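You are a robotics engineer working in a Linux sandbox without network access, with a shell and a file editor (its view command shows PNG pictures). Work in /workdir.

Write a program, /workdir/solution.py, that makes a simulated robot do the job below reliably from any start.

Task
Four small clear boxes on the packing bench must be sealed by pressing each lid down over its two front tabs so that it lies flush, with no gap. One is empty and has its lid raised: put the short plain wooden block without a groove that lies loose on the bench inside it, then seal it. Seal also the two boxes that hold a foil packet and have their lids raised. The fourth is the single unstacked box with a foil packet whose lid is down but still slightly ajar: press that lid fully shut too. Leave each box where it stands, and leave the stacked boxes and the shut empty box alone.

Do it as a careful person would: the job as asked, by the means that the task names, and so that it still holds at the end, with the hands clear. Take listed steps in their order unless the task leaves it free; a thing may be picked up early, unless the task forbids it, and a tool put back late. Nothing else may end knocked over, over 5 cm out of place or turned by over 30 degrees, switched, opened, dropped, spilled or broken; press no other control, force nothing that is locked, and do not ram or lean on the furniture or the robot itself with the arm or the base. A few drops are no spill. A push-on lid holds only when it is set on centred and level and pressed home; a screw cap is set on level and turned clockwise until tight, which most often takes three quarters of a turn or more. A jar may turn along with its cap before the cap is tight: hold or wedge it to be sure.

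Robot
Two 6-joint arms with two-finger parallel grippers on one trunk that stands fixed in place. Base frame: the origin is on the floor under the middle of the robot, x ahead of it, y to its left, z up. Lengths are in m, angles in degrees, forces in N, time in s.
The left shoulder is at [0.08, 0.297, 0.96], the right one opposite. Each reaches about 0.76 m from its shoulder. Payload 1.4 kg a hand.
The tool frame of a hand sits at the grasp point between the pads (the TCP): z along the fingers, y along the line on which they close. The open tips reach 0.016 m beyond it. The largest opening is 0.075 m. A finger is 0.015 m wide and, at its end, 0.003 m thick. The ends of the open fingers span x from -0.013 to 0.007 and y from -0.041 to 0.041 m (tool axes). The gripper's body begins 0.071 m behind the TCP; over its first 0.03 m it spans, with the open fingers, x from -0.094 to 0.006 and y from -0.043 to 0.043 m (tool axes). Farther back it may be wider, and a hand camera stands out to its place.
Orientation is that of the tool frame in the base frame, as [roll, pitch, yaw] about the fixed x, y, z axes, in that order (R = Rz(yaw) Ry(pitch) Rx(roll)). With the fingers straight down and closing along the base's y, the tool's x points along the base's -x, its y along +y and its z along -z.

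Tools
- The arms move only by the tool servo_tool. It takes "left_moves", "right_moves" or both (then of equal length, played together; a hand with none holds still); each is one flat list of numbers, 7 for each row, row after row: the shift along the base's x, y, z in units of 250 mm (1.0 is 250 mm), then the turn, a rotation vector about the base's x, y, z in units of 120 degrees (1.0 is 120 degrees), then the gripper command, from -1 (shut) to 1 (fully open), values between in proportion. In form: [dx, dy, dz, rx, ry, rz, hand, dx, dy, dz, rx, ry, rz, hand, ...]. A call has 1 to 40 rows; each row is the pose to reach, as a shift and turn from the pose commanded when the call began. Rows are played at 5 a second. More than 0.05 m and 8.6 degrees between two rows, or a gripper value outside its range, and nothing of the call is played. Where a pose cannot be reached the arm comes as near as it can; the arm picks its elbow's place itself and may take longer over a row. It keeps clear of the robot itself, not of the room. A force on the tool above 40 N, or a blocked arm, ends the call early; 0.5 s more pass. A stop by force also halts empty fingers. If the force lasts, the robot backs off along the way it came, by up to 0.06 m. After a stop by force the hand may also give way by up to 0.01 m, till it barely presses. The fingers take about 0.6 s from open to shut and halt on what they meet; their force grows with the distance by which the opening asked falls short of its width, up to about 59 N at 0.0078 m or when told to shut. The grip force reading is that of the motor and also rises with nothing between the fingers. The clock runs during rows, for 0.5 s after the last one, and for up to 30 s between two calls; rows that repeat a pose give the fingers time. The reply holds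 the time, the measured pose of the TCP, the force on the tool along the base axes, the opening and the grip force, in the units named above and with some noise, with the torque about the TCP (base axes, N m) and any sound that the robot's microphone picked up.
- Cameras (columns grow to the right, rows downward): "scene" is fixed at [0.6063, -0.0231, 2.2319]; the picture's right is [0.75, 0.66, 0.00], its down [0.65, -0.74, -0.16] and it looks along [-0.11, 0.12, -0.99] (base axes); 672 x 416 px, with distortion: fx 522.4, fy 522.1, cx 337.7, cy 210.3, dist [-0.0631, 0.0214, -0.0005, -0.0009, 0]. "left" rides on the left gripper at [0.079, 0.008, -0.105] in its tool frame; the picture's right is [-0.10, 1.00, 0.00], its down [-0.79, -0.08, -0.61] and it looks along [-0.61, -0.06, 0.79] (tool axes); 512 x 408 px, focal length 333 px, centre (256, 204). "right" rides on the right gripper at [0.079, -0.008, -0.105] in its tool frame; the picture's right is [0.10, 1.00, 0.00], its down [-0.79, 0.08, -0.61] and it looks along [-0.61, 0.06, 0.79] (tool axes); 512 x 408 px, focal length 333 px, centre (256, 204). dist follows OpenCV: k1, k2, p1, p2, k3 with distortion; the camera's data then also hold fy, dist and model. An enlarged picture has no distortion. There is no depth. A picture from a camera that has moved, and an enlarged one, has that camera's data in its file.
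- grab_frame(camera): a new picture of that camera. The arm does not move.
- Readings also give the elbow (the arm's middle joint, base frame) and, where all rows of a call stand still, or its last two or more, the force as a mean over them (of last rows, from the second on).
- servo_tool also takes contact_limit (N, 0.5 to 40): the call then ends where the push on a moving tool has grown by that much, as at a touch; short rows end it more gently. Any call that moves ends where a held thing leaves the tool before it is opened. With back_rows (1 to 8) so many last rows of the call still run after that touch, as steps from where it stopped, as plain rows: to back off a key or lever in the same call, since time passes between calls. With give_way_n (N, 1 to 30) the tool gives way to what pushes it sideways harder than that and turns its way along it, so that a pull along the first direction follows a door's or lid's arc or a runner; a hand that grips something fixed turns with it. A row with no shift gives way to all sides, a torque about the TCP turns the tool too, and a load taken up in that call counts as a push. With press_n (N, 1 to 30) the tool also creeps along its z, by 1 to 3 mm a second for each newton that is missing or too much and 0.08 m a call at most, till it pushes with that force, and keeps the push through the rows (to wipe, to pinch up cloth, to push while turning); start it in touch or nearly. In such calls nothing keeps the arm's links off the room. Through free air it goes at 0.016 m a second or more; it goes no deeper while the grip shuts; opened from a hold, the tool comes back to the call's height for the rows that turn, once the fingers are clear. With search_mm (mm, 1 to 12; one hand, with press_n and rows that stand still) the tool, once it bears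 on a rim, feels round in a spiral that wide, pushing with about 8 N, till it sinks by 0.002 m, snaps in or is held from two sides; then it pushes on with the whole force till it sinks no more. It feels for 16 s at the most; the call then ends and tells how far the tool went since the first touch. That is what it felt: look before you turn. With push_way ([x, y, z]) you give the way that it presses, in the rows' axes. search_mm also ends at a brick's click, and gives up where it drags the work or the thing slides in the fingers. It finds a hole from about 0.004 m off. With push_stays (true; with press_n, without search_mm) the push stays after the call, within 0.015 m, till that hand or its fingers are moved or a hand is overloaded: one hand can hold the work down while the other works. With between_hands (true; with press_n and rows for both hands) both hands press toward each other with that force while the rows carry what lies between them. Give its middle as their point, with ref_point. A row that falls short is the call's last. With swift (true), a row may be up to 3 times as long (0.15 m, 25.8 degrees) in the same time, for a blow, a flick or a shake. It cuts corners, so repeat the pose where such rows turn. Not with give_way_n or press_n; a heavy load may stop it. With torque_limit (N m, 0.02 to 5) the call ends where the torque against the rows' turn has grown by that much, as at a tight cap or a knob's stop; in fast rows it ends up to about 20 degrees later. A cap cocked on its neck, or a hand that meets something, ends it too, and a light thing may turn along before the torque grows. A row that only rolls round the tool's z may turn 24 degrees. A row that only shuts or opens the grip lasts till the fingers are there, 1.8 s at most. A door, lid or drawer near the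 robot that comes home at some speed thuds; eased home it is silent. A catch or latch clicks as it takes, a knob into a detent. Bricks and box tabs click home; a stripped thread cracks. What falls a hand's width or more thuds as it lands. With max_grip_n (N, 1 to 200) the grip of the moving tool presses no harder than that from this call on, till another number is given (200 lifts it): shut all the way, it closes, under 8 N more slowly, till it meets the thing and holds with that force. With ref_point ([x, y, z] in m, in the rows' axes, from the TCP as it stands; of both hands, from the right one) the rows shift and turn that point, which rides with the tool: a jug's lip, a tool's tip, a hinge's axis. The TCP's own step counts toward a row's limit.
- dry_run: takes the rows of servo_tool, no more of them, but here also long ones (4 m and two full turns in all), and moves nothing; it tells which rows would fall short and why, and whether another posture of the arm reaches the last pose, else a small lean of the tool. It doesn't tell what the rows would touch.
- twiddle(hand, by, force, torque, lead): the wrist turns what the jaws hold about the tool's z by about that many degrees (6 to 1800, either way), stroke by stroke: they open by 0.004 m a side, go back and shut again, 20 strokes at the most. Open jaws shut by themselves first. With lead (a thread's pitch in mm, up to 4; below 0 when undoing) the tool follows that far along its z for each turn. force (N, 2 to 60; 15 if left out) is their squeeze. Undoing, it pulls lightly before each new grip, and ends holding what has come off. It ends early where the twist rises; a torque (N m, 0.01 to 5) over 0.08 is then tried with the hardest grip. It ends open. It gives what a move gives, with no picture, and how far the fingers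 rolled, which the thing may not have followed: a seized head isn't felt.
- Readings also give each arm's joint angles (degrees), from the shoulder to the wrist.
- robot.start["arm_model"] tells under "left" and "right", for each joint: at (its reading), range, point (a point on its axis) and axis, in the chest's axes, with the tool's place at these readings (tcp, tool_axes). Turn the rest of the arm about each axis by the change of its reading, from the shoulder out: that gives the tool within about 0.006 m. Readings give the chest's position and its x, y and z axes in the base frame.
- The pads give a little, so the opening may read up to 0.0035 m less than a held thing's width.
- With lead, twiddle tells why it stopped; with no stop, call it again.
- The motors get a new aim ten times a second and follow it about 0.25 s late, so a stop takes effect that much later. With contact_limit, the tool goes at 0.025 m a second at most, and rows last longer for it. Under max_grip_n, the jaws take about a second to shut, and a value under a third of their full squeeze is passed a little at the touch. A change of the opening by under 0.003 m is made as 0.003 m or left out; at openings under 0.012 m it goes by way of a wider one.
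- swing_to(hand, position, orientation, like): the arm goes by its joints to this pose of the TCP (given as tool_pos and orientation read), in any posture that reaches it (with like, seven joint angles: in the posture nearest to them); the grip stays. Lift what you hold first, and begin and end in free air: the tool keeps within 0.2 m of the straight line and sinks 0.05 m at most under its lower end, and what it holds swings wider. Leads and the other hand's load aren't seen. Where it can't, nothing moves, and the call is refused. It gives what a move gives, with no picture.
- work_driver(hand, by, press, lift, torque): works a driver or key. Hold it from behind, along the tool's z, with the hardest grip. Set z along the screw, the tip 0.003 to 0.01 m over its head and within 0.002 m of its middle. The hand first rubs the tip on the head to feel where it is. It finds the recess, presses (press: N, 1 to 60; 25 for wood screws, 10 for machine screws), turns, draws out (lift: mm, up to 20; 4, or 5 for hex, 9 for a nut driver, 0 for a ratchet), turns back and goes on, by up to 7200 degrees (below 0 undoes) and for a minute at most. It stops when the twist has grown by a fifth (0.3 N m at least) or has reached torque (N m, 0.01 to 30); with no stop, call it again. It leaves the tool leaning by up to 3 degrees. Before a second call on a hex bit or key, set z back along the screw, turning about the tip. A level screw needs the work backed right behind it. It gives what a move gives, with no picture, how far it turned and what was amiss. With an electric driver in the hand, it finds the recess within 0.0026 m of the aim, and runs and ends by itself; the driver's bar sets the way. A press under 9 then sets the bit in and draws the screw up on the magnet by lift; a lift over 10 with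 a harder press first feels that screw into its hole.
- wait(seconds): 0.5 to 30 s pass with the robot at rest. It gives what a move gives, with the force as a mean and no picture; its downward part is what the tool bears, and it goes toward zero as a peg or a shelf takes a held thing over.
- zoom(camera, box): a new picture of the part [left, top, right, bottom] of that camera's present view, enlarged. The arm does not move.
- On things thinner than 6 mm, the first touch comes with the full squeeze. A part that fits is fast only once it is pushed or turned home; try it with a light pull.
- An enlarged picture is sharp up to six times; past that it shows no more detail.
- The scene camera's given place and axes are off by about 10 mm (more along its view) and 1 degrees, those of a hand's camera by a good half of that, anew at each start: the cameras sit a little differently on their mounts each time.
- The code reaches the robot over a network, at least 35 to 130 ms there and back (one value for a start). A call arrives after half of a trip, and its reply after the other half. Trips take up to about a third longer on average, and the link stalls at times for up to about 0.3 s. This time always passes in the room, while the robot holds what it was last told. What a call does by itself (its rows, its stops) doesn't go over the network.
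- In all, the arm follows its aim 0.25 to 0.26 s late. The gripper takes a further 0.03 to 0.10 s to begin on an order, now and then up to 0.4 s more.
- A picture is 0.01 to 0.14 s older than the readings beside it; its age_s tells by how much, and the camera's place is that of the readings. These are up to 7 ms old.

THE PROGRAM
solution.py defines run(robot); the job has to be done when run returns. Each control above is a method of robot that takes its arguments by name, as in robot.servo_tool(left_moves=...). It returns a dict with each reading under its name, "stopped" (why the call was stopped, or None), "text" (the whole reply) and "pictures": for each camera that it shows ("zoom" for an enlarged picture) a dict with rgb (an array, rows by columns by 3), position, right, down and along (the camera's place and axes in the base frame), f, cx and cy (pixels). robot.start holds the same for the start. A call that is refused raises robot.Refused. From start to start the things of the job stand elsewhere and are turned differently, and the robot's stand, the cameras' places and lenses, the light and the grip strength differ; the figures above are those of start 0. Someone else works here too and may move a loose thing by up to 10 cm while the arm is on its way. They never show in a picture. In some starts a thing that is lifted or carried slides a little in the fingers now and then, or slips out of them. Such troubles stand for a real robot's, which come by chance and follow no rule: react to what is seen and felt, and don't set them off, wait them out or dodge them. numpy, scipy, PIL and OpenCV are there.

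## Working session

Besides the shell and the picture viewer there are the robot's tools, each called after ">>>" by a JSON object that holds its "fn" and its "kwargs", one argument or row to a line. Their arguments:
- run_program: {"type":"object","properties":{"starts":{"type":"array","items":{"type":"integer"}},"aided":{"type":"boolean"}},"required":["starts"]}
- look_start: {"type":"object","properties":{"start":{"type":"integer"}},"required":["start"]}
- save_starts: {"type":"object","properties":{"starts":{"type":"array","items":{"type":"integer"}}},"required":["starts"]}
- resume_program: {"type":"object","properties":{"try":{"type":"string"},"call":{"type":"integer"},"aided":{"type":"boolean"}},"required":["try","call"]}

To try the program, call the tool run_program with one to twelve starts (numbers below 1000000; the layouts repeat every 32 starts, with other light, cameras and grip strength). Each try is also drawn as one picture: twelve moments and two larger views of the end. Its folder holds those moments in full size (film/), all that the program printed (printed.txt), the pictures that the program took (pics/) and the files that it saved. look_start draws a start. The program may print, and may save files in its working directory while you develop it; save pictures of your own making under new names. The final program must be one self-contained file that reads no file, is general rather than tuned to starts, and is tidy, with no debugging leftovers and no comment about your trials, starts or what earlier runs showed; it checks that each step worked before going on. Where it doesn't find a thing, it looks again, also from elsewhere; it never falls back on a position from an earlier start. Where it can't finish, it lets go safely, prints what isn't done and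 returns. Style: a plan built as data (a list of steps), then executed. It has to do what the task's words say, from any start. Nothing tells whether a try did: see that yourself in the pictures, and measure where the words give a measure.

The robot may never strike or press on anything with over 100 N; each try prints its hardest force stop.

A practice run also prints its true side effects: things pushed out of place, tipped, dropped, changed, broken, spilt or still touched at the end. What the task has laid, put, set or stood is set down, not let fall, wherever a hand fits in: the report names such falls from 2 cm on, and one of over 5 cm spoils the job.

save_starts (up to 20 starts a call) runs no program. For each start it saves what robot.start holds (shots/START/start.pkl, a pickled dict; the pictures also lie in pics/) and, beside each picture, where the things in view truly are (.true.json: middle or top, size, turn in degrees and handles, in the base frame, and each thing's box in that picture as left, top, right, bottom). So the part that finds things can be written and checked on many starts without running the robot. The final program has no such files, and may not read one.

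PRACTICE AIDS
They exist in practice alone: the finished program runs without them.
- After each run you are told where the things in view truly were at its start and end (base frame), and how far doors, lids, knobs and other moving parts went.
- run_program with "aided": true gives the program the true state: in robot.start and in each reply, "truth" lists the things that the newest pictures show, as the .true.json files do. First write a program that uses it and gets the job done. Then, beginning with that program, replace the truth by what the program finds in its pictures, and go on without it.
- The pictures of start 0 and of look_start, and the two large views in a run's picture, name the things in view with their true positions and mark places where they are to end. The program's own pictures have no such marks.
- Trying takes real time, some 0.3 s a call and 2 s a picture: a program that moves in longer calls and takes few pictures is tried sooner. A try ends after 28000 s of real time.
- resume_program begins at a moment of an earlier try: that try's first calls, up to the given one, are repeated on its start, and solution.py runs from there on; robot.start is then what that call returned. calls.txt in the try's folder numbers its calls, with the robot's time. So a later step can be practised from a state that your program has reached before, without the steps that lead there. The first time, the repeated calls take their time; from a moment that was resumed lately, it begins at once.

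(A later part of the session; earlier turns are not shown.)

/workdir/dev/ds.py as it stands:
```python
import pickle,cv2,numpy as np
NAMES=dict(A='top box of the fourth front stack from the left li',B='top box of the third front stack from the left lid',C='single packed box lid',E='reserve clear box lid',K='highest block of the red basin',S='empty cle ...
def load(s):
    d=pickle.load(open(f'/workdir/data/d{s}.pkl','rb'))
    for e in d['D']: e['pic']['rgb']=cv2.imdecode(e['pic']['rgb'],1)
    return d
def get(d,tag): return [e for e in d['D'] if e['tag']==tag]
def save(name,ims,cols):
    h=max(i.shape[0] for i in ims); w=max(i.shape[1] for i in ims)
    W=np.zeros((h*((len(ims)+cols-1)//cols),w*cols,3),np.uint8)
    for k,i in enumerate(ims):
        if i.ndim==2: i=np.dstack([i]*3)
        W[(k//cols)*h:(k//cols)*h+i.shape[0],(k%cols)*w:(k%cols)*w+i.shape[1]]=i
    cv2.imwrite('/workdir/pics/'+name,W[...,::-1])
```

```bash
cd /workdir && cat src/p2_things.py
```

```text
@dataclass(eq=False)
class Box:
    middle: np.ndarray                      # of the rim
    yaw: float                              # bearing from the middle to the hinge
    lid: float                              # 0 when shut
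    score: float = 0.0
    foil: bool = True
    sealed: bool = False

    @property
    def axes(self):
        return turn(UP * self.yaw)

    @property
    def raised(self):
        return self.lid > 15 * DEG

    def points(self, local):
        return self.middle + np.asarray(local) @ self.axes.T

    def on_lid(self, angle, radius, sideways=0.0, above=0.0):
        """A point over the outer face of the lid, with the lid at the given angle."""
        return self.points([HINGE, 0, 0] + turn([0, angle, 0]) @ [-radius, sideways, LID_TOP + above])

    def body(self):
        """The box without its lid as a list of solids (middle, axes, half sizes)."""
        return [(self.points([0, 0, -RIM / 2]), self.axes, [HINGE, HALF_WIDTH, RIM / 2])]

    def walls(self):
        sizes = [([HINGE - 0.003, 0, 0], [0.003, HALF_WIDTH]), ([0, HALF_WIDTH - 0.003, 0], [HINGE, 0.003])]
        return [(self.points(sign * np.array(place) - UP * RIM / 2), self.axes, [*half, RIM / 2])
                for place, half in sizes for sign in (-1, 1)]

    def cover(self):
        """The lid and the loops on its front edge as solids."""
        axes = self.axes @ turn([0, self.lid, 0])
        return [(self.on_lid(self.lid, HINGE, 0, -0.005), axes, [HINGE, HALF_WIDTH, 0.005]),
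                (self.on_lid(self.lid, 2 * HINGE, 0, -0.016), axes, [0.002, 0.052, 0.008])]


def grid(half_x, half_y, height, step=0.004):
    xs, ys = (np.linspace(-half, half, int(2 * half / step) + 1) for half in (half_x, half_y))
    return np.array(list(product(xs, ys, [height])))


def likeness(view, pose):
    """The correlation between the tint around a box and the layers of plastic that this pose would show."""
    size = 2 * int(0.12 * view.focal / ((pose[:3] - view.position) @ view.axes[:, 2])) + 1
    middle = np.round(view.project(pose[:3]))
    seen = np.clip(cv2.getRectSubPix(view.tint, (size, size), tuple(middle)), 0, 0.15)
    pixels = view.project(FILLED_OUTLINE.at(pose[None])[0][0]) - middle + size // 2
    rim, _, lid, *_ = edges = np.split(np.int32(np.round(pixels)), 5)
    layers = [cv2.polylines(np.zeros_like(seen), [edge], True, 1.0, 2) for edge in edges]
    layers += [cv2.fillConvexPoly(np.zeros_like(seen), face, weight) for face, weight in ((rim, 0.4), (lid, 1.0))]
    drawn = cv2.GaussianBlur(np.minimum(sum(layers), 4), (0, 0), 1.0)
    disc = cv2.circle(np.zeros_like(seen), (size // 2, size // 2), size // 2, 1.0, -1) > 0
    return np.corrcoef(drawn[disc], seen[disc])[0, 1] if seen[disc].any() else 0.0


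def find_boxes(view):
    """Every box in a view from straight above, the best match first."""
    below = np.r_[view.position[:2], BENCH + RIM]
    yaws = np.arange(0, 180, 4) * DEG
    votes = np.array([RIM_OUTLINE.votes(view, np.r_[below, 0, 0, yaw, 0]) for yaw in yaws])
    best, boxes = votes.max(0), []
    for _ in range(30):
        row, column = np.unravel_index(best.argmax(), best.shape)
        cv2.circle(best, (int(column), int(row)), 12, 0, -1)
        middle = view.on_level(2.0 * np.array([column, row]), BENCH + RIM)
        yaw = yaws[votes[:, row, column].argmax()]
        for flip, (lid, play) in product((0, np.pi), ((2 * DEG, 0), (82 * DEG, 2 * DEG))):
            match, pose = maximise(lambda poses: FILLED_OUTLINE.match(view, poses),
                                   np.r_[middle, 0, 0, yaw + flip, lid],
                                   [0.003, 0.003, 0.006, 0, 0, 1.5 * DEG, play], 80, 10)
            boxes.append(Box(pose[:3], pose[5], pose[6], match + likeness(view, pose)))
    kept = []
    for box in sorted(boxes, key=lambda box: -box.score):
        if all(np.linalg.norm((box.middle - other.middle)[:2]) > 0.09 for other in kept):
            inside = view.sample(view.colour, box.points(grid(0.03, 0.055, -0.006)))
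            box.foil = np.mean(inside[:, 0] - inside[:, 1] > 0.1) > 0.2
            if np.mean(inside[:, 2] - inside[:, 0] > 0.3) < 0.2:      # a blue print is no box
                kept.append(box)
    return kept


def crowding(view, box):
    """The share of a box's near surroundings that is taken up by other clear boxes."""
    around = grid(0.09, 0.115, 0)
    around = around[(abs(around[:, 0]) > 0.066) | (abs(around[:, 1]) > 0.09)]
    return np.mean(view.sample(view.tint, box.points(around)) > 0.04)


def fit_box(view, box, lids, doubt):
    """The match and the pose of a box in a hand camera's view.

    lids are the lid angles to try; doubt is how far each part of the pose may be off.
    """
    outline = FILLED_OUTLINE if box.foil else EMPTY_OUTLINE
    expected = np.r_[box.middle, 0, 0, box.yaw, 0]

    def oddness(poses):
        return 0.002 * np.square((poses - expected)[..., 2:5] / doubt[2:5]).sum(-1)

    seeds = []
    for lid, draw in product(lids, np.random.default_rng(0).normal(size=(30, 6))):
        pose = expected + np.r_[draw * doubt, lid]
        votes = outline.votes(view, pose)
        rows, columns = np.indices(votes.shape)
        column, row = view.project(box.middle) / 2
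        votes *= np.hypot(columns - column, rows - row) < 40
        row, column = np.unravel_index(votes.argmax(), votes.shape)
        depth = (pose[:3] - view.position) @ view.axes[:, 2]
        pose[:3] = view.position + depth * view.rays(2.0 * np.array([column, row]))
        seeds.append((votes.max() - oddness(pose), lid, pose))
    seeds.sort(key=lambda seed: -seed[0])
    fits = [maximise(lambda poses: outline.match(view, poses) - oddness(poses), pose,
                     [0.003, 0.003, 0.004, *doubt[3:5] * 0.7, 1.2 * DEG, 1.5 * DEG], 150, 20)
            for lid in lids for _, _, pose in [seed for seed in seeds if seed[1] == lid][:5]]
    return max(fits, key=lambda fit: fit[0])


# ---------------------------------------------------------------- the block

CORNERS = np.array(list(product((-0.5, 0.5), repeat=3))) * BLOCK
COMPASS = np.array([heading(angle)[:2] for angle in np.arange(0, 360, 10) * DEG])


@dataclass
class Block:
    middle: np.ndarray
    axes: np.ndarray
    misfit: float = 0.0                     # mean distance between its outline and the one seen

    @property
    def corners(self):
        return self.middle + CORNERS @ self.axes.T


def wood_patches(view):
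    """The outlines of the patches that have the colour of fresh wood."""
    red, green, blue = np.moveaxis(view.colour, -1, 0)
    wood = (green - blue > 0.24) & (red > green) & (red - green < 0.5 * (green - blue)) & (green > -1.1)
    wood = cv2.morphologyEx(np.uint8(wood), cv2.MORPH_CLOSE, np.ones((3, 3)))
    wood = cv2.morphologyEx(wood, cv2.MORPH_OPEN, np.ones((5, 5)))
    contours = cv2.findContours(wood, cv2.RETR_EXTERNAL, cv2.CHAIN_APPROX_SIMPLE)[0]
    return [np.float32(contour[:, 0]) for contour in contours if cv2.contourArea(contour) > 500]


def fit_block(view, patch, middle, axes, shifts, turns):
    """Match the block's silhouette to a patch; shifts and turns are its freedom along its own axes."""
    extents = (patch @ COMPASS.T).max(0) + 0.5
    scale = (middle - view.position) @ view.axes[:, 2] / view.focal

    def misfit(changes):
        corners = (CORNERS @ turn(changes[:, 3:]).swapaxes(1, 2) + changes[:, None, :3]) @ axes.T + middle
        return scale * abs((view.project(corners) @ COMPASS.T).max(1) - extents).mean(1)

    freedom = np.r_[shifts, turns]
    change = maximise(lambda changes: -misfit(changes) - 1e-4 * np.square(changes / freedom).sum(1),
                      np.zeros(6), freedom / 2, 200, 25)[1]
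    return Block(middle + axes @ change[:3], axes @ turn(change[3:]), misfit(change[None])[0])


def find_blocks(view):
    """Whatever looks like the whole block, or a good part of it, lying flat on the bench."""
    blocks = []
    for patch in wood_patches(view):
        flat = np.float32(view.on_level(patch, BENCH + BLOCK[2] / 2)[:, :2])
        centre, (length, width), angle = cv2.minAreaRect(flat)
        solid = cv2.contourArea(flat) > 0.6 * length * width
        if solid and 0.04 < max(length, width) < 0.13 and 0.015 < min(length, width) < 0.06:
            axes = turn(UP * (angle + 90 * (width > length)) * DEG)
            blocks.append(fit_block(view, patch, np.r_[centre, BENCH + BLOCK[2] / 2], axes,
                                    [0.02, 0.02, 0.005], [1e-6, 1e-6, 15 * DEG]))
    return blocks


def lies_in(block, box):
    corners = (block.corners - box.middle) @ box.axes
    return bool(np.all(abs(corners[:, :2]) < [HINGE - 0.002, HALF_WIDTH - 0.002]) and corners[:, 2].mean() < -0.004)
```

```bash
cd /workdir && cat src/p3_arm.py
```

```text
# ---------------------------------------------------------------- the arms

OPEN, SHUT = 0.075, 0.0                     # openings of the fingers
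TIP = np.array([0.0, 0.0, 0.016])           # the fingertips in tool axes
SAFE_HEIGHT = BENCH + 0.175                 # above this a hand clears all that stands on the bench
JOINTS = [0, 1, 3, 4, 5, 6]                 # the joints that move, of the seven that are read
STIFFNESS = np.array([80.0, 80, 80, 10, 10, 10])                    # N m per radian
FRICTION = np.array([0, 0.7, 0.5, 0, 0, 0]) * DEG                   # lag before a joint bears a load
DECK = (np.array([0.06, 0, 0.85]), np.eye(3), [0.11, 0.43, 0.04])   # the plate that carries the arms


def hand_balls(opening):
    """Balls (x, y, z, radius in tool axes) that fill the fingers, the gripper's body and its camera."""
    balls = []
    for z, radius in ((0.014, 0.002), (0.002, 0.003), (-0.011, 0.004), (-0.024, 0.006),
                      (-0.04, 0.009), (-0.06, 0.012)):
        for x, side in product(np.linspace(0.006 - radius, 0.8 * z - 0.018 + radius, 3), (-1, 1)):
            balls.append((x, side * (opening / 2 + radius), z, radius))
    balls += [(x, y, -0.086, 0.017) for x in (-0.079, -0.044, -0.009) for y in (-0.035, 0, 0.035)]
    balls += [(-0.044, 0, -0.125, 0.04), (-0.044, 0, -0.175, 0.055),
              (0.03, 0, -0.125, 0.012), (0.085, 0, -0.115, 0.025)]
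    return np.array(balls)


def clearance(position, axes, opening, solids):
    """The least distance between the hand and the solids, for one pose or many."""
    balls = hand_balls(opening)
    centres = position[..., None, :] + balls[:, :3] @ axes.swapaxes(-1, -2)
    least = np.inf
    for middle, solid_axes, half in solids:
        if np.max(abs((position - middle) @ solid_axes) - half, axis=-1).min() > 0.2:
            continue
        beyond = abs((centres - middle) @ solid_axes) - half
        distance = np.linalg.norm(np.maximum(beyond, 0), axis=-1) + np.minimum(beyond.max(-1), 0)
        least = np.minimum(least, (distance - balls[:, 3]).min(-1))
    return least


def lowest(position, axes, opening=OPEN):
    """The height of the hand's lowest point."""
    balls = hand_balls(opening)
    return position[..., 2] + (axes[..., 2, :] @ balls[:, :3].T - balls[:, 3]).min(-1)


def overhead(position, axes):
    """The same pose, raised as far as needed to clear everything on the bench."""
    return position + UP * max(0, SAFE_HEIGHT - lowest(position, axes)), axes


class Linkage:
    """Kinematics of an arm: a turntable, three parallel joints, a side bend and a roll."""

    def __init__(self, model, chest):
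        self.home = np.radians(model["at"])[JOINTS]
        self.limits = np.radians(model["range"])[JOINTS]
        self.points = np.array(model["point"])[JOINTS] + chest
        self.ways = unit(np.array(model["axis"])[JOINTS])
        self.tcp = np.array(model["tcp"]) + chest
        self.tool = turn(turn_of(np.transpose(model["tool_axes"])))
        self.base, shoulder, elbow, wrist, bend, roll = self.points
        outward = unit(np.cross(self.ways[1], UP))
        knuckle = bend + self.ways[4] * ((roll - bend) @ self.ways[4])
        self.shoulder = np.array([(shoulder - self.base) @ outward, shoulder[2]])
        self.lengths = [np.hypot(link @ outward, link[2])
                        for link in np.diff([shoulder, elbow, wrist, knuckle], axis=0)]
        self.hand = self.tool.T @ (self.tcp - knuckle)
        self.signs = np.sign([self.ways[0, 2], 1, 1, 1, self.ways[4] @ outward, self.ways[5] @ self.tool[:, 2]])
        self.zeros = np.zeros(6)
        self.zeros = self.home - self.inverse(self.tcp, self.tool)
        self.limits[2, 0] = self.zeros[2] + 8 * DEG         # the elbow is never quite stretched

    def forward(self, joints):
        position, axes = self.tcp, self.tool
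        for point, rotation in zip(self.points[::-1], turn(self.ways * (joints - self.home)[:, None])[::-1]):
            position, axes = point + rotation @ (position - point), rotation @ axes
        return position, axes

    def inverse(self, position, axes):
        """The joint angles for one pose or many; the elbow is straight where it is out of reach."""
        upper, fore, last = self.lengths
        knuckle = position - axes @ self.hand
        dx, dy = np.moveaxis(knuckle - self.base, -1, 0)[:2]
        swing = np.arctan2(dy, dx)
        local = turn(-swing[..., None] * UP) @ axes
        pitch = np.arctan2(local[..., 0, 2], local[..., 2, 2]) % (2 * np.pi)
        side = np.arcsin(np.clip(local[..., 1, 2], -1, 1))
        roll = np.arctan2(local[..., 1, 0], local[..., 1, 1])
        out = np.hypot(dx, dy) - self.shoulder[0] - last * np.sin(pitch)
        rise = knuckle[..., 2] - self.shoulder[1] - last * np.cos(pitch)
        elbow = np.arccos(np.clip((out ** 2 + rise ** 2 - upper ** 2 - fore ** 2) / (2 * upper * fore), -1, 1))
        lift = np.arctan2(out, rise) - np.arctan2(fore * np.sin(elbow), upper + fore * np.cos(elbow))
        return self.zeros + self.signs * np.stack([swing, lift, elbow, pitch - lift - elbow, side, roll], -1)

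    def jacobian(self, joints, point):
        """How a point that rides with the tool shifts (three rows) and turns (three rows) with each joint."""
        position, axes = self.forward(joints)
        columns = []
        for nudge in 1e-4 * np.eye(6):
            moved, turned = self.forward(joints + nudge)
            rotation = turned @ axes.T
            columns.append(np.r_[moved + rotation @ (point - position) - point, turn_of(rotation)] / 1e-4)
        return np.transpose(columns)


class HandCamera:
    """A hand's camera; where it really sits on its mount is read off the open fingers."""

    # A finger's edge as the camera sees it, in tool axes: up the outside and down the pad.
    FINGER = np.array([[6.5, 53.5, -34], [6.5, 44.6, -11.4], [6.5, 40.3, 14.5], [6.5, 39.0, 16],
                       [5.6, 37.5, 16], [-4.3, 37.5, 16], [-24, 37.5, -8.5]]) / 1000

    def __init__(self, picture, position, axes):
        self.mount = View(picture)
        self.mount.position = axes.T @ (self.mount.position - position)
        self.mount.axes = axes.T @ self.mount.axes
        self.shift = np.zeros(3)
        self.brightness = 0

    def calibrate(self, rgb):
        self.brightness = self.brightness + np.log(np.float32(rgb).mean(2) + 40)
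        brightness = cv2.GaussianBlur(self.brightness, (0, 0), 1.0)
        edge = np.concatenate([np.linspace(a, b, 2 + int(np.linalg.norm(b - a) / 0.002), endpoint=False)
                               for a, b in zip(self.FINGER, self.FINGER[1:])])

        def contrast(shifts):
            total = 0
            for side in (-1, 1):
                pixels = self.mount.project(edge * [1, side, 1] - shifts[:, None])
                outward = unit(np.gradient(pixels, axis=1))[..., ::-1] * [-side, side]
                outside, inside = (cv2.remap(brightness, np.float32(pixels + gap * outward), None, cv2.INTER_LINEAR)
                                   for gap in (2, -2))
                total = total + (outside - inside).mean(1)
            return total

        self.shift = maximise(contrast, self.shift, [0.005] * 3, 600, 10)[1]


class Arm:
    """One arm.  Its poses are true ones: what it has learnt of its joints' errors is allowed for."""

    def __init__(self, robot, side):
        self.robot, self.side = robot, side
        self.linkage = Linkage(robot.start["arm_model"][side], robot.start["chest position"])
        self.clicks = 0
        self.read(robot.start)
        self.ordered, self.ordered_pose, self.opening = self.joints, self.reading, OPEN
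        self.camera = HandCamera(robot.start["pictures"][side], *self.reading)
        self.errors = np.zeros(9)           # of the six joints' zeros and of the arm's place
        spread = np.r_[np.array([1.2, 0.7, 2, 2, 2, 2]) * DEG, 0.015, 0.015, 0.005]
        true_at_home = np.eye(9)
        true_at_home[6:, :6] = -self.linkage.jacobian(self.joints, self.reading[0])[:3]
        self.doubt = true_at_home @ np.diag(spread ** 2) @ true_at_home.T
        self.parked = False

    def read(self, reply):
        angles = reply[f"{self.side}_orientation"]
        self.reading = (np.array(reply[f"{self.side}_tool_pos"]),
                        Rotation.from_euler("xyz", angles, degrees=True).as_matrix())
        self.joints = np.radians(reply[f"{self.side}_joint angles"])[JOINTS]
        self.width = reply[f"{self.side}_width"]
        self.clicks += "click" in str(reply.get("heard"))

    def pose(self, joints=None):
        position, axes = self.linkage.forward((self.joints if joints is None else joints) + self.errors[:6])
        return position + self.errors[6:], axes

    def tip(self):
        position, axes = self.pose()
        return position + axes @ TIP

    def solve(self, position, axes):
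        return self.linkage.inverse(position - self.errors[6:], axes) - self.errors[:6]

    def margin(self, position, axes):
        """How far the joints stay from their limits; negative where a pose is out of reach."""
        joints, (low, high) = self.solve(position, axes), self.linkage.limits.T
        truly_bent = joints[..., 2] + self.errors[2] - low[2]
        return np.minimum(np.minimum(joints - low, high - joints).min(-1), truly_bent)

    def leverage(self, point):
        """How a point that rides with the tool moves with each of the arm's errors."""
        return np.c_[self.linkage.jacobian(self.joints + self.errors[:6], point - self.errors[6:]), np.eye(6, 3)]

    def uncertainty(self, point, noise):
        """How far off the place and turn of a thing may seem when seen from the present pose."""
        leverage = self.leverage(point)
        return np.sqrt(np.diag(leverage @ self.doubt @ leverage.T) + noise ** 2)

    def learn(self, point, discrepancy, noise):
        """Kalman update from a thing that seems to lie off by discrepancy; gives the part now explained."""
        leverage = self.leverage(point)
        gain = self.doubt @ leverage.T @ np.linalg.inv(leverage @ self.doubt @ leverage.T + np.diag(noise ** 2))
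        self.errors = self.errors - gain @ discrepancy
        self.doubt = self.doubt - gain @ leverage @ self.doubt
        return leverage @ gain @ discrepancy

    def look(self):
        reply = self.robot.grab_frame(camera=self.side)
        self.read(reply)
        view = View(reply["pictures"][self.side])
        if self.width > OPEN - 0.001:
            self.camera.calibrate(view.rgb)
        position, axes = self.pose()
        view.position = position + axes @ (self.camera.mount.position + self.camera.shift)
        view.axes = axes @ self.camera.mount.axes
        return view

    def follow(self, waypoints, speed=0.2, opening=None, pause=0):
        """Go through the given joint angles; raises Trouble where the robot stops the move."""
        self.opening = self.opening if opening is None else opening
        self.parked = False
        path = []
        for start, end in zip([self.ordered, *waypoints], waypoints):
            poses = [self.linkage.forward(joints) for joints in np.linspace(start, end, 5)]
            rows = 4 * max(max(np.linalg.norm(b[0] - a[0]) * 5 / speed, np.linalg.norm(turn_of(b[1] @ a[1].T)) / (7.5 * DEG))
                           for a, b in zip(poses, poses[1:]))
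            path += list(np.linspace(start, end, int(rows) + 2)[1:])
        path += path[-1:] * pause
        for first in range(0, len(path), 40):
            moves = []
            for joints in path[first:first + 40]:
                position, axes = self.linkage.forward(joints)
                moves += [*(position - self.ordered_pose[0]) / 0.25,
                          *turn_of(axes @ self.ordered_pose[1].T) / (120 * DEG), 2 * self.opening / OPEN - 1]
            reply = self.robot.servo_tool(**{f"{self.side}_moves": [float(value) for value in moves]})
            self.read(reply)
            if reply["stopped"]:
                self.ordered, self.ordered_pose = self.joints, self.reading
                raise Trouble(f"the {self.side} arm was stopped ({reply['stopped']})")
            self.ordered, self.ordered_pose = joints, (position, axes)

    def straight(self, start, end):
        """Poses along a straight line; the hand turns the way that suits its joints."""
        first, last = self.solve(*start), self.solve(*end)
        count = 1 + int(max(np.linalg.norm(end[0] - start[0]) / 0.018, abs(last - first).max() / (5 * DEG)))
        return [(start[0] + share * (end[0] - start[0]), self.pose(first + share * (last - first))[1])
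                for share in np.arange(1, count + 1) / count]

    def glide(self, *poses, speed=0.1, opening=None):
        """Go in straight lines through the given poses."""
        corners = [self.pose(self.ordered), *poses]
        self.follow([self.solve(*pose) for start, end in zip(corners, poses)
                     for pose in self.straight(start, end)], speed, opening)

    def edge_to(self, position, axes):
        """A short move that makes up for the lag of the joints, as it was at the end of the last one."""
        lag = np.clip(self.ordered - self.joints, -2.5 * DEG, 2.5 * DEG)
        self.follow([self.solve(position, axes) + lag], 0.05, pause=1)

    def grip(self, opening):
        self.follow([self.ordered], opening=opening, pause=3)

    def rise(self):
        pose = self.pose(self.ordered)
        if lowest(*pose) < SAFE_HEIGHT - 0.01:
            self.glide(overhead(*pose), speed=0.2)

    def travel(self, position, axes, opening):
        """Go up, then across by the joints, to the safe height over a pose."""
        self.rise()
        first, last = self.ordered, self.solve(*overhead(position, axes))
        shares = np.linspace(0, 1, 2 + int(abs(last - first).max() / (12 * DEG)))[1:]
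        self.follow([self.solve(*overhead(*self.pose(first + share * (last - first)))) for share in shares],
                    opening=opening, pause=2)

    def park(self):
        """Fold the arm away to its own side, out of the overhead camera's view of the bench."""
        if not self.parked:
            swing = turn(UP * np.sign(self.linkage.base[1]) * 85 * DEG)
            self.travel(self.linkage.base + swing @ [0.24, 0, 0.14], swing @ turn([0, 160 * DEG, 0]), OPEN)
            self.parked = True
```

```bash
cd /workdir && cat src/p4_plan.py src/p5_job.py
```

```text
# ---------------------------------------------------------------- choosing poses

IMPOSSIBLE = 1000.0                         # the cost of a pose that is out of reach
AROUND_BLOCK, OFF_BLOCK = 0.048, 0.036      # openings to take the block and to let it go
SWEEP_RADIUS = 0.084                        # from the hinge to where a raised lid is pushed over


@dataclass
class Choice:
    cost: float
    position: np.ndarray
    axes: np.ndarray
    detail: object = None

    def moved(self, shift):
        return self.position + shift, self.axes


def cheapest(costs, positions, axes, details=None):
    best = int(np.argmin(costs))
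    return Choice(costs[best], positions[best], axes[best], None if details is None else details[best])


def options(*values):
    """All combinations of the values, as one array for each."""
    return np.array(list(product(*values)), float).T


def pointing(arm, target, tilt, lean, roll):
    """Tool axes that point down, tilted away from the arm's base, leant aside and rolled (degrees)."""
    angles = np.column_stack([180 - tilt, lean, roll])
    return turn(UP * bearing(target - arm.linkage.base)) @ Rotation.from_euler("YXZ", angles, degrees=True).as_matrix()


def strain(arm, position, axes, opening, solids):
    """The cost of coming near a joint's limit, the bench or a solid."""
    margin = arm.margin(position, axes)
    gap = np.minimum(clearance(position, axes, opening, solids), lowest(position, axes, opening) - BENCH + 0.009)
    return (np.square(np.clip(6 - margin / DEG, 0, 6) / 3) + IMPOSSIBLE * (margin < 0)
            + np.square(np.maximum(0.012 - gap, 0) / 0.005))


def effort(arm, position, axes):
    return np.linalg.norm(arm.solve(position, axes) - arm.joints, axis=-1) / (150 * DEG)


def choose_lookout(arm, box, used):
    """A pose from which the hand's camera sees a box steeply from the front, and not along a used way."""
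    tilt, lean, roll = options(range(-15, 75, 5), range(-45, 46, 15), range(-110, 111, 10))
    axes, mount = pointing(arm, box.middle, tilt, lean, roll), arm.camera.mount
    ways = axes @ unit(mount.axes @ [0, -0.27, 1])
    position = box.middle - axes @ mount.position
    distance = np.maximum((SAFE_HEIGHT - lowest(position, axes)) / np.maximum(-ways[:, 2], 0.1), 0.25)
    position = position - distance[:, None] * ways
    cost = np.arccos(ways @ box.axes @ unit([0.45, 0, -1])) / (20 * DEG) + distance / 0.06
    cost += strain(arm, position, axes, OPEN, [DECK]) + effort(arm, position, axes)
    cost += sum(5 * (ways @ way > np.cos(15 * DEG)) for way in used)
    return cheapest(cost, position, axes, ways)


def choose_sweep(arm, box, solids):
    """A pose with the shut fingertips behind a raised lid; the detail is their place along the hinge."""
    choices = []
    tilt, lean, roll = options(range(-10, 65, 5), range(-30, 31, 15), range(-105, 106, 15))
    axes = pointing(arm, box.middle, tilt, lean, roll)
    for sideways, gap in product((-0.045, 0, 0.045), (0.018, 0.028, 0.04)):
        behind, *on_the_way = (box.on_lid(angle, SWEEP_RADIUS, sideways, above) - axes @ TIP
                               for angle, above in ((box.lid, gap), (50 * DEG, 0), (15 * DEG, 0)))
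        cost = np.hypot(tilt, lean) / 30 + abs(sideways) / 0.04 + gap / 0.02 + effort(arm, behind, axes)
        cost += strain(arm, behind - 0.004 * box.axes[:, 0], axes, SHUT, solids + box.cover())
        cost += sum(strain(arm, position, axes, SHUT, solids + box.body()) for position in on_the_way)
        choices.append(cheapest(cost, behind, axes, [sideways] * len(cost)))
    return min(choices, key=lambda choice: choice.cost)


def choose_press(arm, box, radius, solids):
    """The steepest pose with the shut fingertips on the lid, at a given distance from the hinge."""
    tilt, lean, roll, sideways = options(range(0, 82, 2), range(-12, 13, 4), range(-105, 106, 15), (-0.015, 0, 0.015))
    axes = pointing(arm, box.middle, tilt, lean, roll)
    position = box.on_lid(box.lid, radius) + sideways[:, None] * box.axes[:, 1] - axes @ TIP
    cost = tilt / 15 + abs(lean) / 20 + abs(sideways) / 0.03 + effort(arm, position, axes)
    cost += 1.5 * (1 - abs(axes[:, :, 0] @ box.axes[:, 1]))
    cost += strain(arm, position - 0.003 * UP, axes, SHUT, solids + box.body())
    return cheapest(cost, position, axes)


def choose_laying(arm, box, held, solids):
    """The pose that lays the held block (given in tool axes) on a box's floor, leaning away from the lid."""
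    end, lean, skew, back = options((-90, 90), range(10, 55, 5), range(-20, 21, 10), (-0.014, -0.007, 0, 0.007, 0.014))
    lying = box.axes @ Rotation.from_euler("ZYZ", np.column_stack([skew, -lean, end]), degrees=True).as_matrix()
    corners = CORNERS @ lying.swapaxes(1, 2) @ box.axes
    middle = box.points(np.column_stack([back, 0 * back, 0.004 - RIM - corners[..., 2].min(1)]))
    axes = lying @ held.axes.T
    position = middle - axes @ held.middle
    solids = solids + box.walls() + box.cover()
    room = HINGE - 0.008 - abs(back) - corners[..., 0].max(1)
    cost = lean / 30 + abs(skew) / 20 + np.square(np.maximum(0.018 - room, 0) / 0.005)
    cost += strain(arm, position, axes, OFF_BLOCK, solids) + strain(arm, position + 0.04 * UP, axes, OFF_BLOCK, solids)
    return cheapest(cost + 0.5 * effort(arm, position, axes), position, axes)


def backing_off(axes):
    """The way back from a grasp that keeps the block in the hand camera's view."""
    return axes @ [0.3, 0, -1]


def choose_grasp(arm, block, box, solids):
    """A grasp across the block that also suits laying it in the box; the detail is the block in tool axes."""
    choices = []
    end, lean = options((0, 180), (-30, -15, 0, 15, 30))
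    lying = block.axes @ Rotation.from_euler("ZX", np.column_stack([end, lean]), degrees=True).as_matrix()
    for pitch, along in product(np.arange(-40, 41, 10) * DEG, (-0.018, 0, 0.018)):
        in_hand = turn([0, np.pi - pitch, 0]).T
        held = Block(TIP - in_hand @ [along, 0, 0.005 * (1 + abs(np.sin(pitch))) - BLOCK[2] / 2], in_hand)
        axes = lying @ in_hand.T
        position = block.middle - axes @ held.middle + UP * 0.012 * abs(np.sin(lean * DEG))[:, None]
        hover = position + 0.05 * backing_off(axes)
        around = solids + box.walls() + box.cover()
        cost = abs(pitch) / (25 * DEG) + abs(along) / 0.015 + abs(lean) / 10 + effort(arm, position, axes)
        cost += strain(arm, position, axes, AROUND_BLOCK, around) + choose_laying(arm, box, held, solids).cost
        cost += sum(strain(arm, hover + rise * UP, axes, OPEN, around) for rise in (0, 0.05))
        choices.append(cheapest(cost, position, axes, [held] * len(cost)))
    return min(choices, key=lambda choice: choice.cost)


# ---------------------------------------------------------------- the steps

AREA = (0.08, 1.1, -0.75, 0.8)              # x and y limits of what is searched from above
PIXEL = 0.0012                              # size of a pixel in the view from above
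AJAR = 3.8 * DEG                            # a lid that rests on its tabs
CARRY_HEIGHT = BENCH + 0.058                # of the block's middle: just clear of a rim
PRESS_RADII = (0.072, 0.077, 0.072, 0.08)   # nearer to the front edge, a push would tip the box
SEEING_NOISE = np.r_[0.008, 0.008, 0.004, np.array([0.7, 0.7, 1.0]) * DEG]


class Job:
    """The two arms, what is known about the things on the bench, and the steps that act on them."""

    def __init__(self, robot):
        self.robot = robot
        self.arms = [Arm(robot, side) for side in ("left", "right")]
        self.boxes, self.block = [], None

    def solids(self, but=None):
        return [DECK] + [solid for box in self.boxes if box is not but for solid in box.body() + box.cover()]

    def take_arm(self, choose):
        """The arm whose choice is the cheaper one, with the other arm out of its way."""
        costs = [choose(arm).cost + 0.3 * arm.parked for arm in self.arms]
        if min(costs) >= IMPOSSIBLE:
            raise Trouble("it is out of reach")
        arm, other = self.arms[::1 if costs[0] <= costs[1] else -1]
        other.park()
        return arm

    # Looking

    def view_from_above(self, extra_tiles=0):
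        """Enlarged pieces of the overhead picture, joined into one view straight down."""
        for arm in self.arms:
            arm.park()
        scene = View(self.robot.start["pictures"]["scene"])
        near, far, right, left = AREA
        x, y, z = scene.position
        size = int((left - right) / PIXEL), int((far - near) / PIXEL)
        view = View(dict(rgb=np.zeros((size[1], size[0], 3), np.uint8), position=scene.position,
                         right=[0, -1, 0], down=[-1, 0, 0], along=-UP,
                         f=(z - BENCH - RIM) / PIXEL, cx=(left - y) / PIXEL, cy=(far - x) / PIXEL))
        places = grid((far - near) / 2, (left - right) / 2, BENCH, 0.03) + [(far + near) / 2, (left + right) / 2, 0]
        places = places[self.distance(places) < 0.95]
        count = int(np.ceil(np.median((places - scene.position) @ scene.axes[:, 2]) / scene.focal / 0.0013))
        whole = np.array(scene.rgb.shape[1::-1])
        tile = whole / (count + extra_tiles)
        cells, hits = np.unique(scene.project(places) // tile, axis=0, return_counts=True)
        for corner in cells[hits > 3] * tile:
            if np.all(corner >= 0) and np.all(corner < whole - 1):
                limits = np.clip([corner - [6, 4], corner + tile + [6, 4]], 0, whole).astype(int)
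                piece = View(self.robot.zoom(camera="scene", box=limits.ravel().tolist())["pictures"]["zoom"])
                cv2.warpPerspective(piece.rgb, view.matrix() @ np.linalg.inv(piece.matrix()), size, view.rgb,
                                    cv2.INTER_LINEAR, cv2.BORDER_TRANSPARENT)
        return view

    def distance(self, points):
        """The level distance from the nearer arm's base."""
        return np.min([np.linalg.norm((points - arm.linkage.base)[..., :2], axis=-1) for arm in self.arms], axis=0)

    def loose_block(self, view):
        blocks = [block for block in find_blocks(view) if block.misfit < 0.003 and self.distance(block.middle) < 0.72]
        return min(blocks, key=lambda block: block.misfit, default=None)

    def survey(self):
        """Find the block and the boxes of the job: the empty open one, two open ones with foil, the ajar one."""
        for extra_tiles in range(3):
            view = self.view_from_above(extra_tiles)
            single = [box for box in find_boxes(view)
                      if box.score > 0.8 and crowding(view, box) < 0.12 and self.distance(box.middle) < 0.85]
            empty = [box for box in single if box.raised and not box.foil][:1]
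            filled = [box for box in single if box.raised and box.foil][:2]
            ajar = [box for box in single if box.foil and not box.raised][:1]
            self.boxes, self.block = empty + filled + ajar, self.loose_block(view)
            if len(self.boxes) == 4 and self.block:
                break
        for box in self.boxes:
            box.middle = view.on_level(view.project(box.middle), BENCH + RIM)
            if not box.raised:
                box.lid = AJAR
                box.yaw += np.pi * (box.axes[:, 0] @ box.middle < 0)
        return empty, filled, ajar

    def inspect(self, arm, box, lids):
        """Measure a box with the hand's camera; its being level on the bench also calibrates the arm."""
        used = []
        for _ in range(3):
            lookout = choose_lookout(arm, box, used)
            used.append(lookout.detail)
            arm.travel(lookout.position, lookout.axes, OPEN)
            view = arm.look()
            doubt = arm.uncertainty(box.middle, SEEING_NOISE)
            match, pose = fit_box(view, box, lids, doubt)
            if match > 0.16:
                discrepancy = pose[:6] - np.r_[box.middle[:2], BENCH + RIM, 0, 0, box.yaw]
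                noise = np.where(abs(discrepancy) > 3 * doubt, 10, 1) * SEEING_NOISE
                pose[:6] -= arm.learn(pose[:3], discrepancy, noise)
                box.middle, box.yaw, box.lid = pose[:3], pose[5], pose[6]
                return view
        raise Trouble("the hand's camera does not show the box")

    def sight_block(self, arm):
        """Take a new picture of the block; tells whether the whole of it was seen."""
        blocks = [block for block in find_blocks(arm.look())
                  if block.misfit < 0.012 and np.linalg.norm(block.middle - self.block.middle) < 0.15]
        if not blocks:
            raise Trouble("the block is not where it was")
        self.block = min(blocks, key=lambda block: block.misfit)
        return self.block.misfit < 0.002

    @staticmethod
    def sight_held(arm, held):
        """Where the block now sits in the fingers, in tool axes."""
        view = arm.look()
        if not 0.016 < arm.width < 0.03:
            raise Trouble("the block is not in the fingers")
        position, axes = arm.pose()
        middle = position + axes @ held.middle
        for patch in wood_patches(view):
            if cv2.pointPolygonTest(patch, view.project(middle).tolist(), False) > 0:
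                block = fit_block(view, patch, middle, axes @ held.axes, [0.015, 0.001, 0.004], [1e-6, 8 * DEG, 1e-6])
                if block.misfit < 0.003:
                    return Block((block.middle - position) @ axes, axes.T @ block.axes, block.misfit)
        return held

    # Moving the block

    def pick_block(self, arm, box):
        """Close in on the block, with a new picture at every stage, and grip it."""
        stages = (0.15, 0.05, 0.0)
        stage = 0
        for _ in range(10):
            grasp = choose_grasp(arm, self.block, box, self.solids(box))
            if grasp.cost >= IMPOSSIBLE:
                raise Trouble("the block is out of reach")
            hover = grasp.moved(stages[stage] * backing_off(grasp.axes))
            position, axes = arm.pose()
            turning = np.linalg.norm(turn_of(grasp.axes @ axes.T))
            if stage == 0 or turning > 30 * DEG or np.linalg.norm((hover[0] - position)[:2]) > 0.04:
                arm.travel(*hover, OPEN)
            if stage > 0:
                arm.glide(hover, opening=OPEN)
            before = self.block
            if not self.sight_block(arm):
                stage = 0
            elif stage == 0 or np.linalg.norm(self.block.middle - before.middle) > 0.015:
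                stage = 1
            else:
                twist = turn(UP * wrap(bearing(self.block.axes[:, 0]) - bearing(before.axes[:, 0]), np.pi))
                position, axes = self.block.middle + twist @ (grasp.position - before.middle), twist @ grasp.axes
                arm.glide((position + 0.035 * backing_off(axes), axes), opening=AROUND_BLOCK)
                for way_back in (0.024, 0.01, 0.0):
                    arm.edge_to(position + way_back * backing_off(axes), axes)
                before = self.block
                self.sight_block(arm)
                if np.linalg.norm(self.block.middle - before.middle) < 0.012:
                    arm.grip(SHUT)
                    return self.sight_held(arm, grasp.detail)
                arm.glide(hover)
                stage = 0
        raise Trouble("the block could not be lined up")

    def lay_block(self, arm, box, held):
        """Carry the block low to the box's front, in under the lid and down onto its floor."""
        def at_carry_height(position, axes):
            return position + UP * (CARRY_HEIGHT - (position + axes @ held.middle)[2]), axes

        arm.glide(at_carry_height(*arm.pose()))
        for way_out in (0.075, 0.0):
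            laying = choose_laying(arm, box, held, self.solids(box))
            arm.glide(at_carry_height(*laying.moved(-way_out * box.axes[:, 0])))
            held = self.sight_held(arm, held)
        laying = choose_laying(arm, box, held, self.solids(box))
        for height in (0.028, 0.012, 0.0):
            arm.edge_to(*laying.moved(height * UP))
        arm.grip(OFF_BLOCK)
        arm.glide(laying.moved(0.02 * UP - 0.05 * laying.axes[:, 2]),
                  laying.moved(0.04 * UP - 0.08 * laying.axes[:, 2] - 0.02 * box.axes[:, 0]))

    def put_block_in(self, box, attempt):
        def inside(view):
            return any(block.misfit < 0.004 and lies_in(block, box) for block in find_blocks(view))

        arm = self.take_arm(lambda arm: choose_grasp(arm, self.block, box, self.solids(box)))
        if not inside(self.inspect(arm, box, [box.lid])):
            self.lay_block(arm, box, self.pick_block(arm, box))
            if not inside(self.inspect(arm, box, [box.lid])):
                raise Trouble("the block is not seen in the box")

    # Shutting a lid

    def lower_lid(self, box, attempt):
        """Push the raised lid over from behind and follow it down."""
        arm = self.take_arm(lambda arm: choose_sweep(arm, box, self.solids(box)))
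        self.inspect(arm, box, [box.lid, AJAR])
        if not box.raised:
            return
        sweep = choose_sweep(arm, box, self.solids(box))
        arm.travel(sweep.position, sweep.axes, SHUT)
        arm.glide(sweep.moved(0.045 * UP))
        for height in (0.03, 0.0):
            arm.edge_to(*sweep.moved(height * UP))
        arm.glide(*[(box.on_lid(angle, SWEEP_RADIUS, sweep.detail, 0.003) - sweep.axes @ TIP, sweep.axes)
                    for angle in np.linspace(box.lid, 15 * DEG, 8)], speed=0.05)
        arm = self.take_arm(lambda arm: choose_press(arm, replace(box, lid=AJAR), PRESS_RADII[0], self.solids(box)))
        self.inspect(arm, box, [AJAR, box.lid])
        if box.raised:
            raise Trouble("the lid is still raised")

    def press_lid(self, box, attempt):
        """Press the lid with a force that grows step by step until its tabs click."""
        radius = PRESS_RADII[attempt]
        arm = self.take_arm(lambda arm: choose_press(arm, box, radius, self.solids(box)))
        self.inspect(arm, box, [AJAR])
        press = choose_press(arm, box, radius, self.solids(box))
        clicks = arm.clicks
        arm.travel(press.position, press.axes, SHUT)
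        arm.glide(press.moved(0.035 * UP))
        for height in (0.02, 0.007):
            arm.edge_to(*press.moved(height * UP))
        spot = press.position + press.axes @ TIP
        leverage = arm.leverage(spot)[:3, :6]
        give = (0.05 * box.axes[:, 0] - UP) @ leverage / STIFFNESS      # radians for each newton
        arm.edge_to(*press.moved(UP * max(-0.015, 3 * leverage[2] @ give)))
        rest, touch = arm.joints + FRICTION * np.sign(give), arm.tip()
        for force in np.arange(3, 33, 2):
            if arm.clicks > clicks or np.linalg.norm((arm.tip() - touch)[:2]) > 0.012 or abs(force * give[3]) > 24 * DEG:
                break
            arm.follow([rest + force * give], 0.075)
        arm.follow([rest], 0.15)
        arm.glide(press.moved(0.04 * UP))
        if arm.clicks == clicks:
            raise Trouble("the tabs did not click")
        box.lid = 0.0


# ---------------------------------------------------------------- the plan

@dataclass
class Step:
    what: str
    action: object
    box: Box


def make_plan(job):
    empty, filled, ajar = job.survey()
    plan = [Step("put the block into the empty box", job.put_block_in, box) for box in empty]
    for name, box in zip(("the empty box", "the first open box with foil", "the second open box with foil"),
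                         empty + sorted(filled, key=lambda box: box.middle[1])):
        plan += [Step(f"lower the lid of {name}", job.lower_lid, box), Step(f"press the lid of {name}", job.press_lid, box)]
    return plan + [Step("press the lid of the ajar box", job.press_lid, box) for box in ajar]


def run(robot):
    job = Job(robot)
    failed = []
    for step in make_plan(job):
        if any(other.box is step.box for other in failed):
            failed.append(step)
            continue
        for attempt in range(len(PRESS_RADII)):
            try:
                step.action(step.box, attempt)
                print("done:", step.what)
                break
            except Trouble as trouble:
                print(f"could not {step.what}: {trouble}")
                if step.action == job.put_block_in:
                    job.block = job.loose_block(job.view_from_above()) or job.block
        else:
            failed.append(step)
    for arm in job.arms:
        arm.park()
    for step in failed:
        print("not done:", step.what)
```

```bash
cd /workdir && cat dev/harness.py dev/lib.py
```

```text
# ======== DEV HARNESS
import pickle, time, traceback
np.set_printoptions(precision=3,suppress=True,linewidth=250)
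_N=dict(A='top box of the fourth front stack from the left li',B='top box of the third front stack from the left lid',C='single packed box lid',E='reserve clear box lid',K='highest block of the red basin')
_TT={}; _D=[]; _LOG=open('log.txt','w'); _S={}; _T=[0]
def log(*a): print('%5.1f'%_T[0],*a,file=_LOG,flush=True)
def mm(v): return np.round(np.asarray(v)*1000).astype(int)
def dg(v): return np.round(np.asarray(v)/DEG,1)
def tx(k):
    t=_TT.get(_N[k])
    if not t: return None
    back=np.cross(unit(t['axis']),UP); return np.r_[np.array(t['pivot'])-.052*back,0,0,bearing(back),np.radians(t['now'])]
def nm(box):
    c=[k for k in 'ABCE' if tx(k) is not None and np.linalg.norm((tx(k)[:3]-box.middle)[:2])<.1]; return c[0] if c else '?'
class _R:
    def __init__(s,r): s.r=r; s.start=r.start; s.Refused=r.Refused; s.keep(r.start)
    def keep(s,o):
        _T[0]=o.get('t',_T[0]); _S['last']=o
        for t in o.get('truth',[]):
            k=t['name']+('#top' if 'top' in t else ''); old=_TT.get(k); f='pivot' if 'pivot' in t else 'centre'
            if old and k in _N.values() and np.linalg.norm(np.array(old[f])-t[f])>.0025: log('   MOVED',[a for a in _N if _N[a]==k][0],mm(np.array(t[f])-old[f]),'z',t[f][2])
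            _TT[k]=t
        if o.get('heard') or o.get('stopped'): log('   HEARD',o.get('heard'),'STOP',o.get('stopped'))
    def __getattr__(s,n):
        def f(**kw):
            o=getattr(s.r,n)(**kw); s.keep(o); return o
        return f
def _pic(v): return dict(rgb=cv2.imencode('.png',v.rgb)[1],position=v.position,right=v.axes[:,0],down=v.axes[:,1],along=v.axes[:,2],f=v.focal,cx=v.centre[0]+.5,cy=v.centre[1]+.5)
def _wrap(owner,name,after):
    f=owner[name] if isinstance(owner,dict) else getattr(owner,name)
    def g(*a,**k):
        o=f(*a,**k); after(o,*a,**k); return o
    if isinstance(owner,dict): owner[name]=g
    else: setattr(owner,name,staticmethod(g) if isinstance(owner.__dict__[name],staticmethod) else g)
def _fit(o,view,box,lids,doubt):
    k=nm(box); _D.append(dict(tag='look'+k,pic=_pic(view),box=dict(vars(box)),lids=lids,doubt=doubt,x=o[1].copy(),sc=o[0],true=None if k=='?' else tx(k)))
    log('fit',k,'%.2f'%o[0],'d',mm(o[1][:3]-box.middle),dg(o[1][3:6]-[0,0,box.yaw]),'lid',dg(o[1][6]),'dist %.2f'%np.linalg.norm(view.position-box.middle),'dep %.0f'%(np.arcsin(unit(view.position-box.middle)[2])/DEG))
_wrap(globals(),'fit_box',_fit)
def _ins(o,job,arm,box,*a,**kw):
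    k=nm(box); log('  insp',arm.side,'err',None if k=='?' else (mm(box.middle-tx(k)[:3]),float(dg(wrap(box.yaw-tx(k)[5]))),float(dg(tx(k)[6]))),'dq',dg(arm.errors[:6]),mm(arm.errors[6:]),'mount',mm(arm.camera.shift))
_wrap(Job,'inspect',_ins)
def _fb(o,view):
    t=_TT.get(_N['K']); _D.append(dict(tag='top' if view.rgb.shape[1]>1000 else 'blocks',pic=_pic(view),true=t,TT=dict(_TT)))
    log('blocks',[(mm(b.middle-(t['centre'] if t else 0)).tolist(),float(dg(wrap(bearing(b.axes[:,0])-(t['yaw']*DEG if t else 0),np.pi))),round(float(b.misfit)*1000,1)) for b in o])
_wrap(globals(),'find_blocks',_fb)
_wrap(globals(),'find_boxes',lambda o,v:[log('box',nm(b),b.middle,dg(wrap(b.yaw)),dg(b.lid),'%.2f'%b.score,b.foil,'%.2f'%crowding(v,b)) for b in o[:7]])
_wrap(Job,'sight_held',lambda o,arm,held:log('held',mm(o.middle),'change',mm(o.middle-held.middle),dg(turn_of(o.axes@held.axes.T)),'misfit %.1f'%(o.misfit*1000),'w',arm.width))
_wrap(Arm,'edge_to',lambda o,a,p,R:log('  edge',a.side,p,'off',mm(a.pose()[0]-p),dg(turn_of(a.pose()[1]@R.T)),'tilt %.0f'%(np.arccos(min(1,-R[2,2]))/DEG),'lag',dg(a.ordered-a.joints),'F',_S['last'].get(a.side+'_force')))
def _fol(o,a,w,speed=.2,*x,**k):
    if speed==.075: log('  push tip',mm(a.tip()),'q',dg(a.joints),'lag',dg(a.ordered-a.joints),'F',_S['last'].get(a.side+'_force'),[float(dg(tx(k)[6])) for k in 'EBAC' if tx(k) is not None])
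_wrap(Arm,'follow',_fol)
_run=run; _print=print
def run(robot):
    t=time.time(); c=time.process_time()
    def pr(*a,**k):
        if 'file' in k: return _print(*a,**k)
        log('>>',*a)
        if a[0]!='done:': _print(*a)
    globals()['print']=pr
    try: _run(_R(robot))
    except Exception: _print(traceback.format_exc()[-700:])
    pickle.dump(dict(D=_D,TT=_TT),open('data.pkl','wb')); _print('real %.0f cpu %.0f'%(time.time()-t,time.process_time()-c))
import glob,sys
sys.path.insert(0,'/workdir/dev')
for f in sorted(glob.glob('/workdir/src/p*.py')): exec(compile(open(f).read(),f,'exec'))
from ds import *
np.set_printoptions(precision=3,suppress=True,linewidth=200)
def true_x(d,k):
    t=d['TT'][NAMES[k]]; back=np.cross(unit(t['axis']),UP)
    return np.r_[np.array(t['pivot'])-.052*back,0,0,np.arctan2(back[1],back[0]),np.radians(t['now'])]
def draw(v,x,im=None,sc=1,O=None,col=(255,0,0)):
    if im is None: im=cv2.resize(v.rgb,None,fx=sc,fy=sc,interpolation=cv2.INTER_CUBIC)
    O=O or FILLED_OUTLINE
    for p,l in zip((v.project(O.at(x[None])[0][0])+.5)*sc-.5,O.on_lid): cv2.circle(im,tuple(np.round(p).astype(int).tolist()),1 if sc>1 else 0,(0,160,255) if l else col,-1)
    return im
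def top0(tiles,res=.0012):
    pos=np.array(tiles[0]['position']); x0,x1,y0,y1=.08,1.1,-.7,.8
    w,h=int((y1-y0)/res),int((x1-x0)/res)
    v=View(dict(rgb=np.zeros((h,w,3),np.uint8),position=pos,right=[0,-1,0],down=[-1,0,0],along=[0,0,-1],f=(pos[2]-.787)/res,cx=(y1-pos[1])/res,cy=(x1-pos[0])/res))
    for t in tiles: cv2.warpPerspective(t['rgb'],v.matrix()@np.linalg.inv(View(t).matrix()),(w,h),v.rgb,cv2.INTER_LINEAR,cv2.BORDER_TRANSPARENT)
    return v
```

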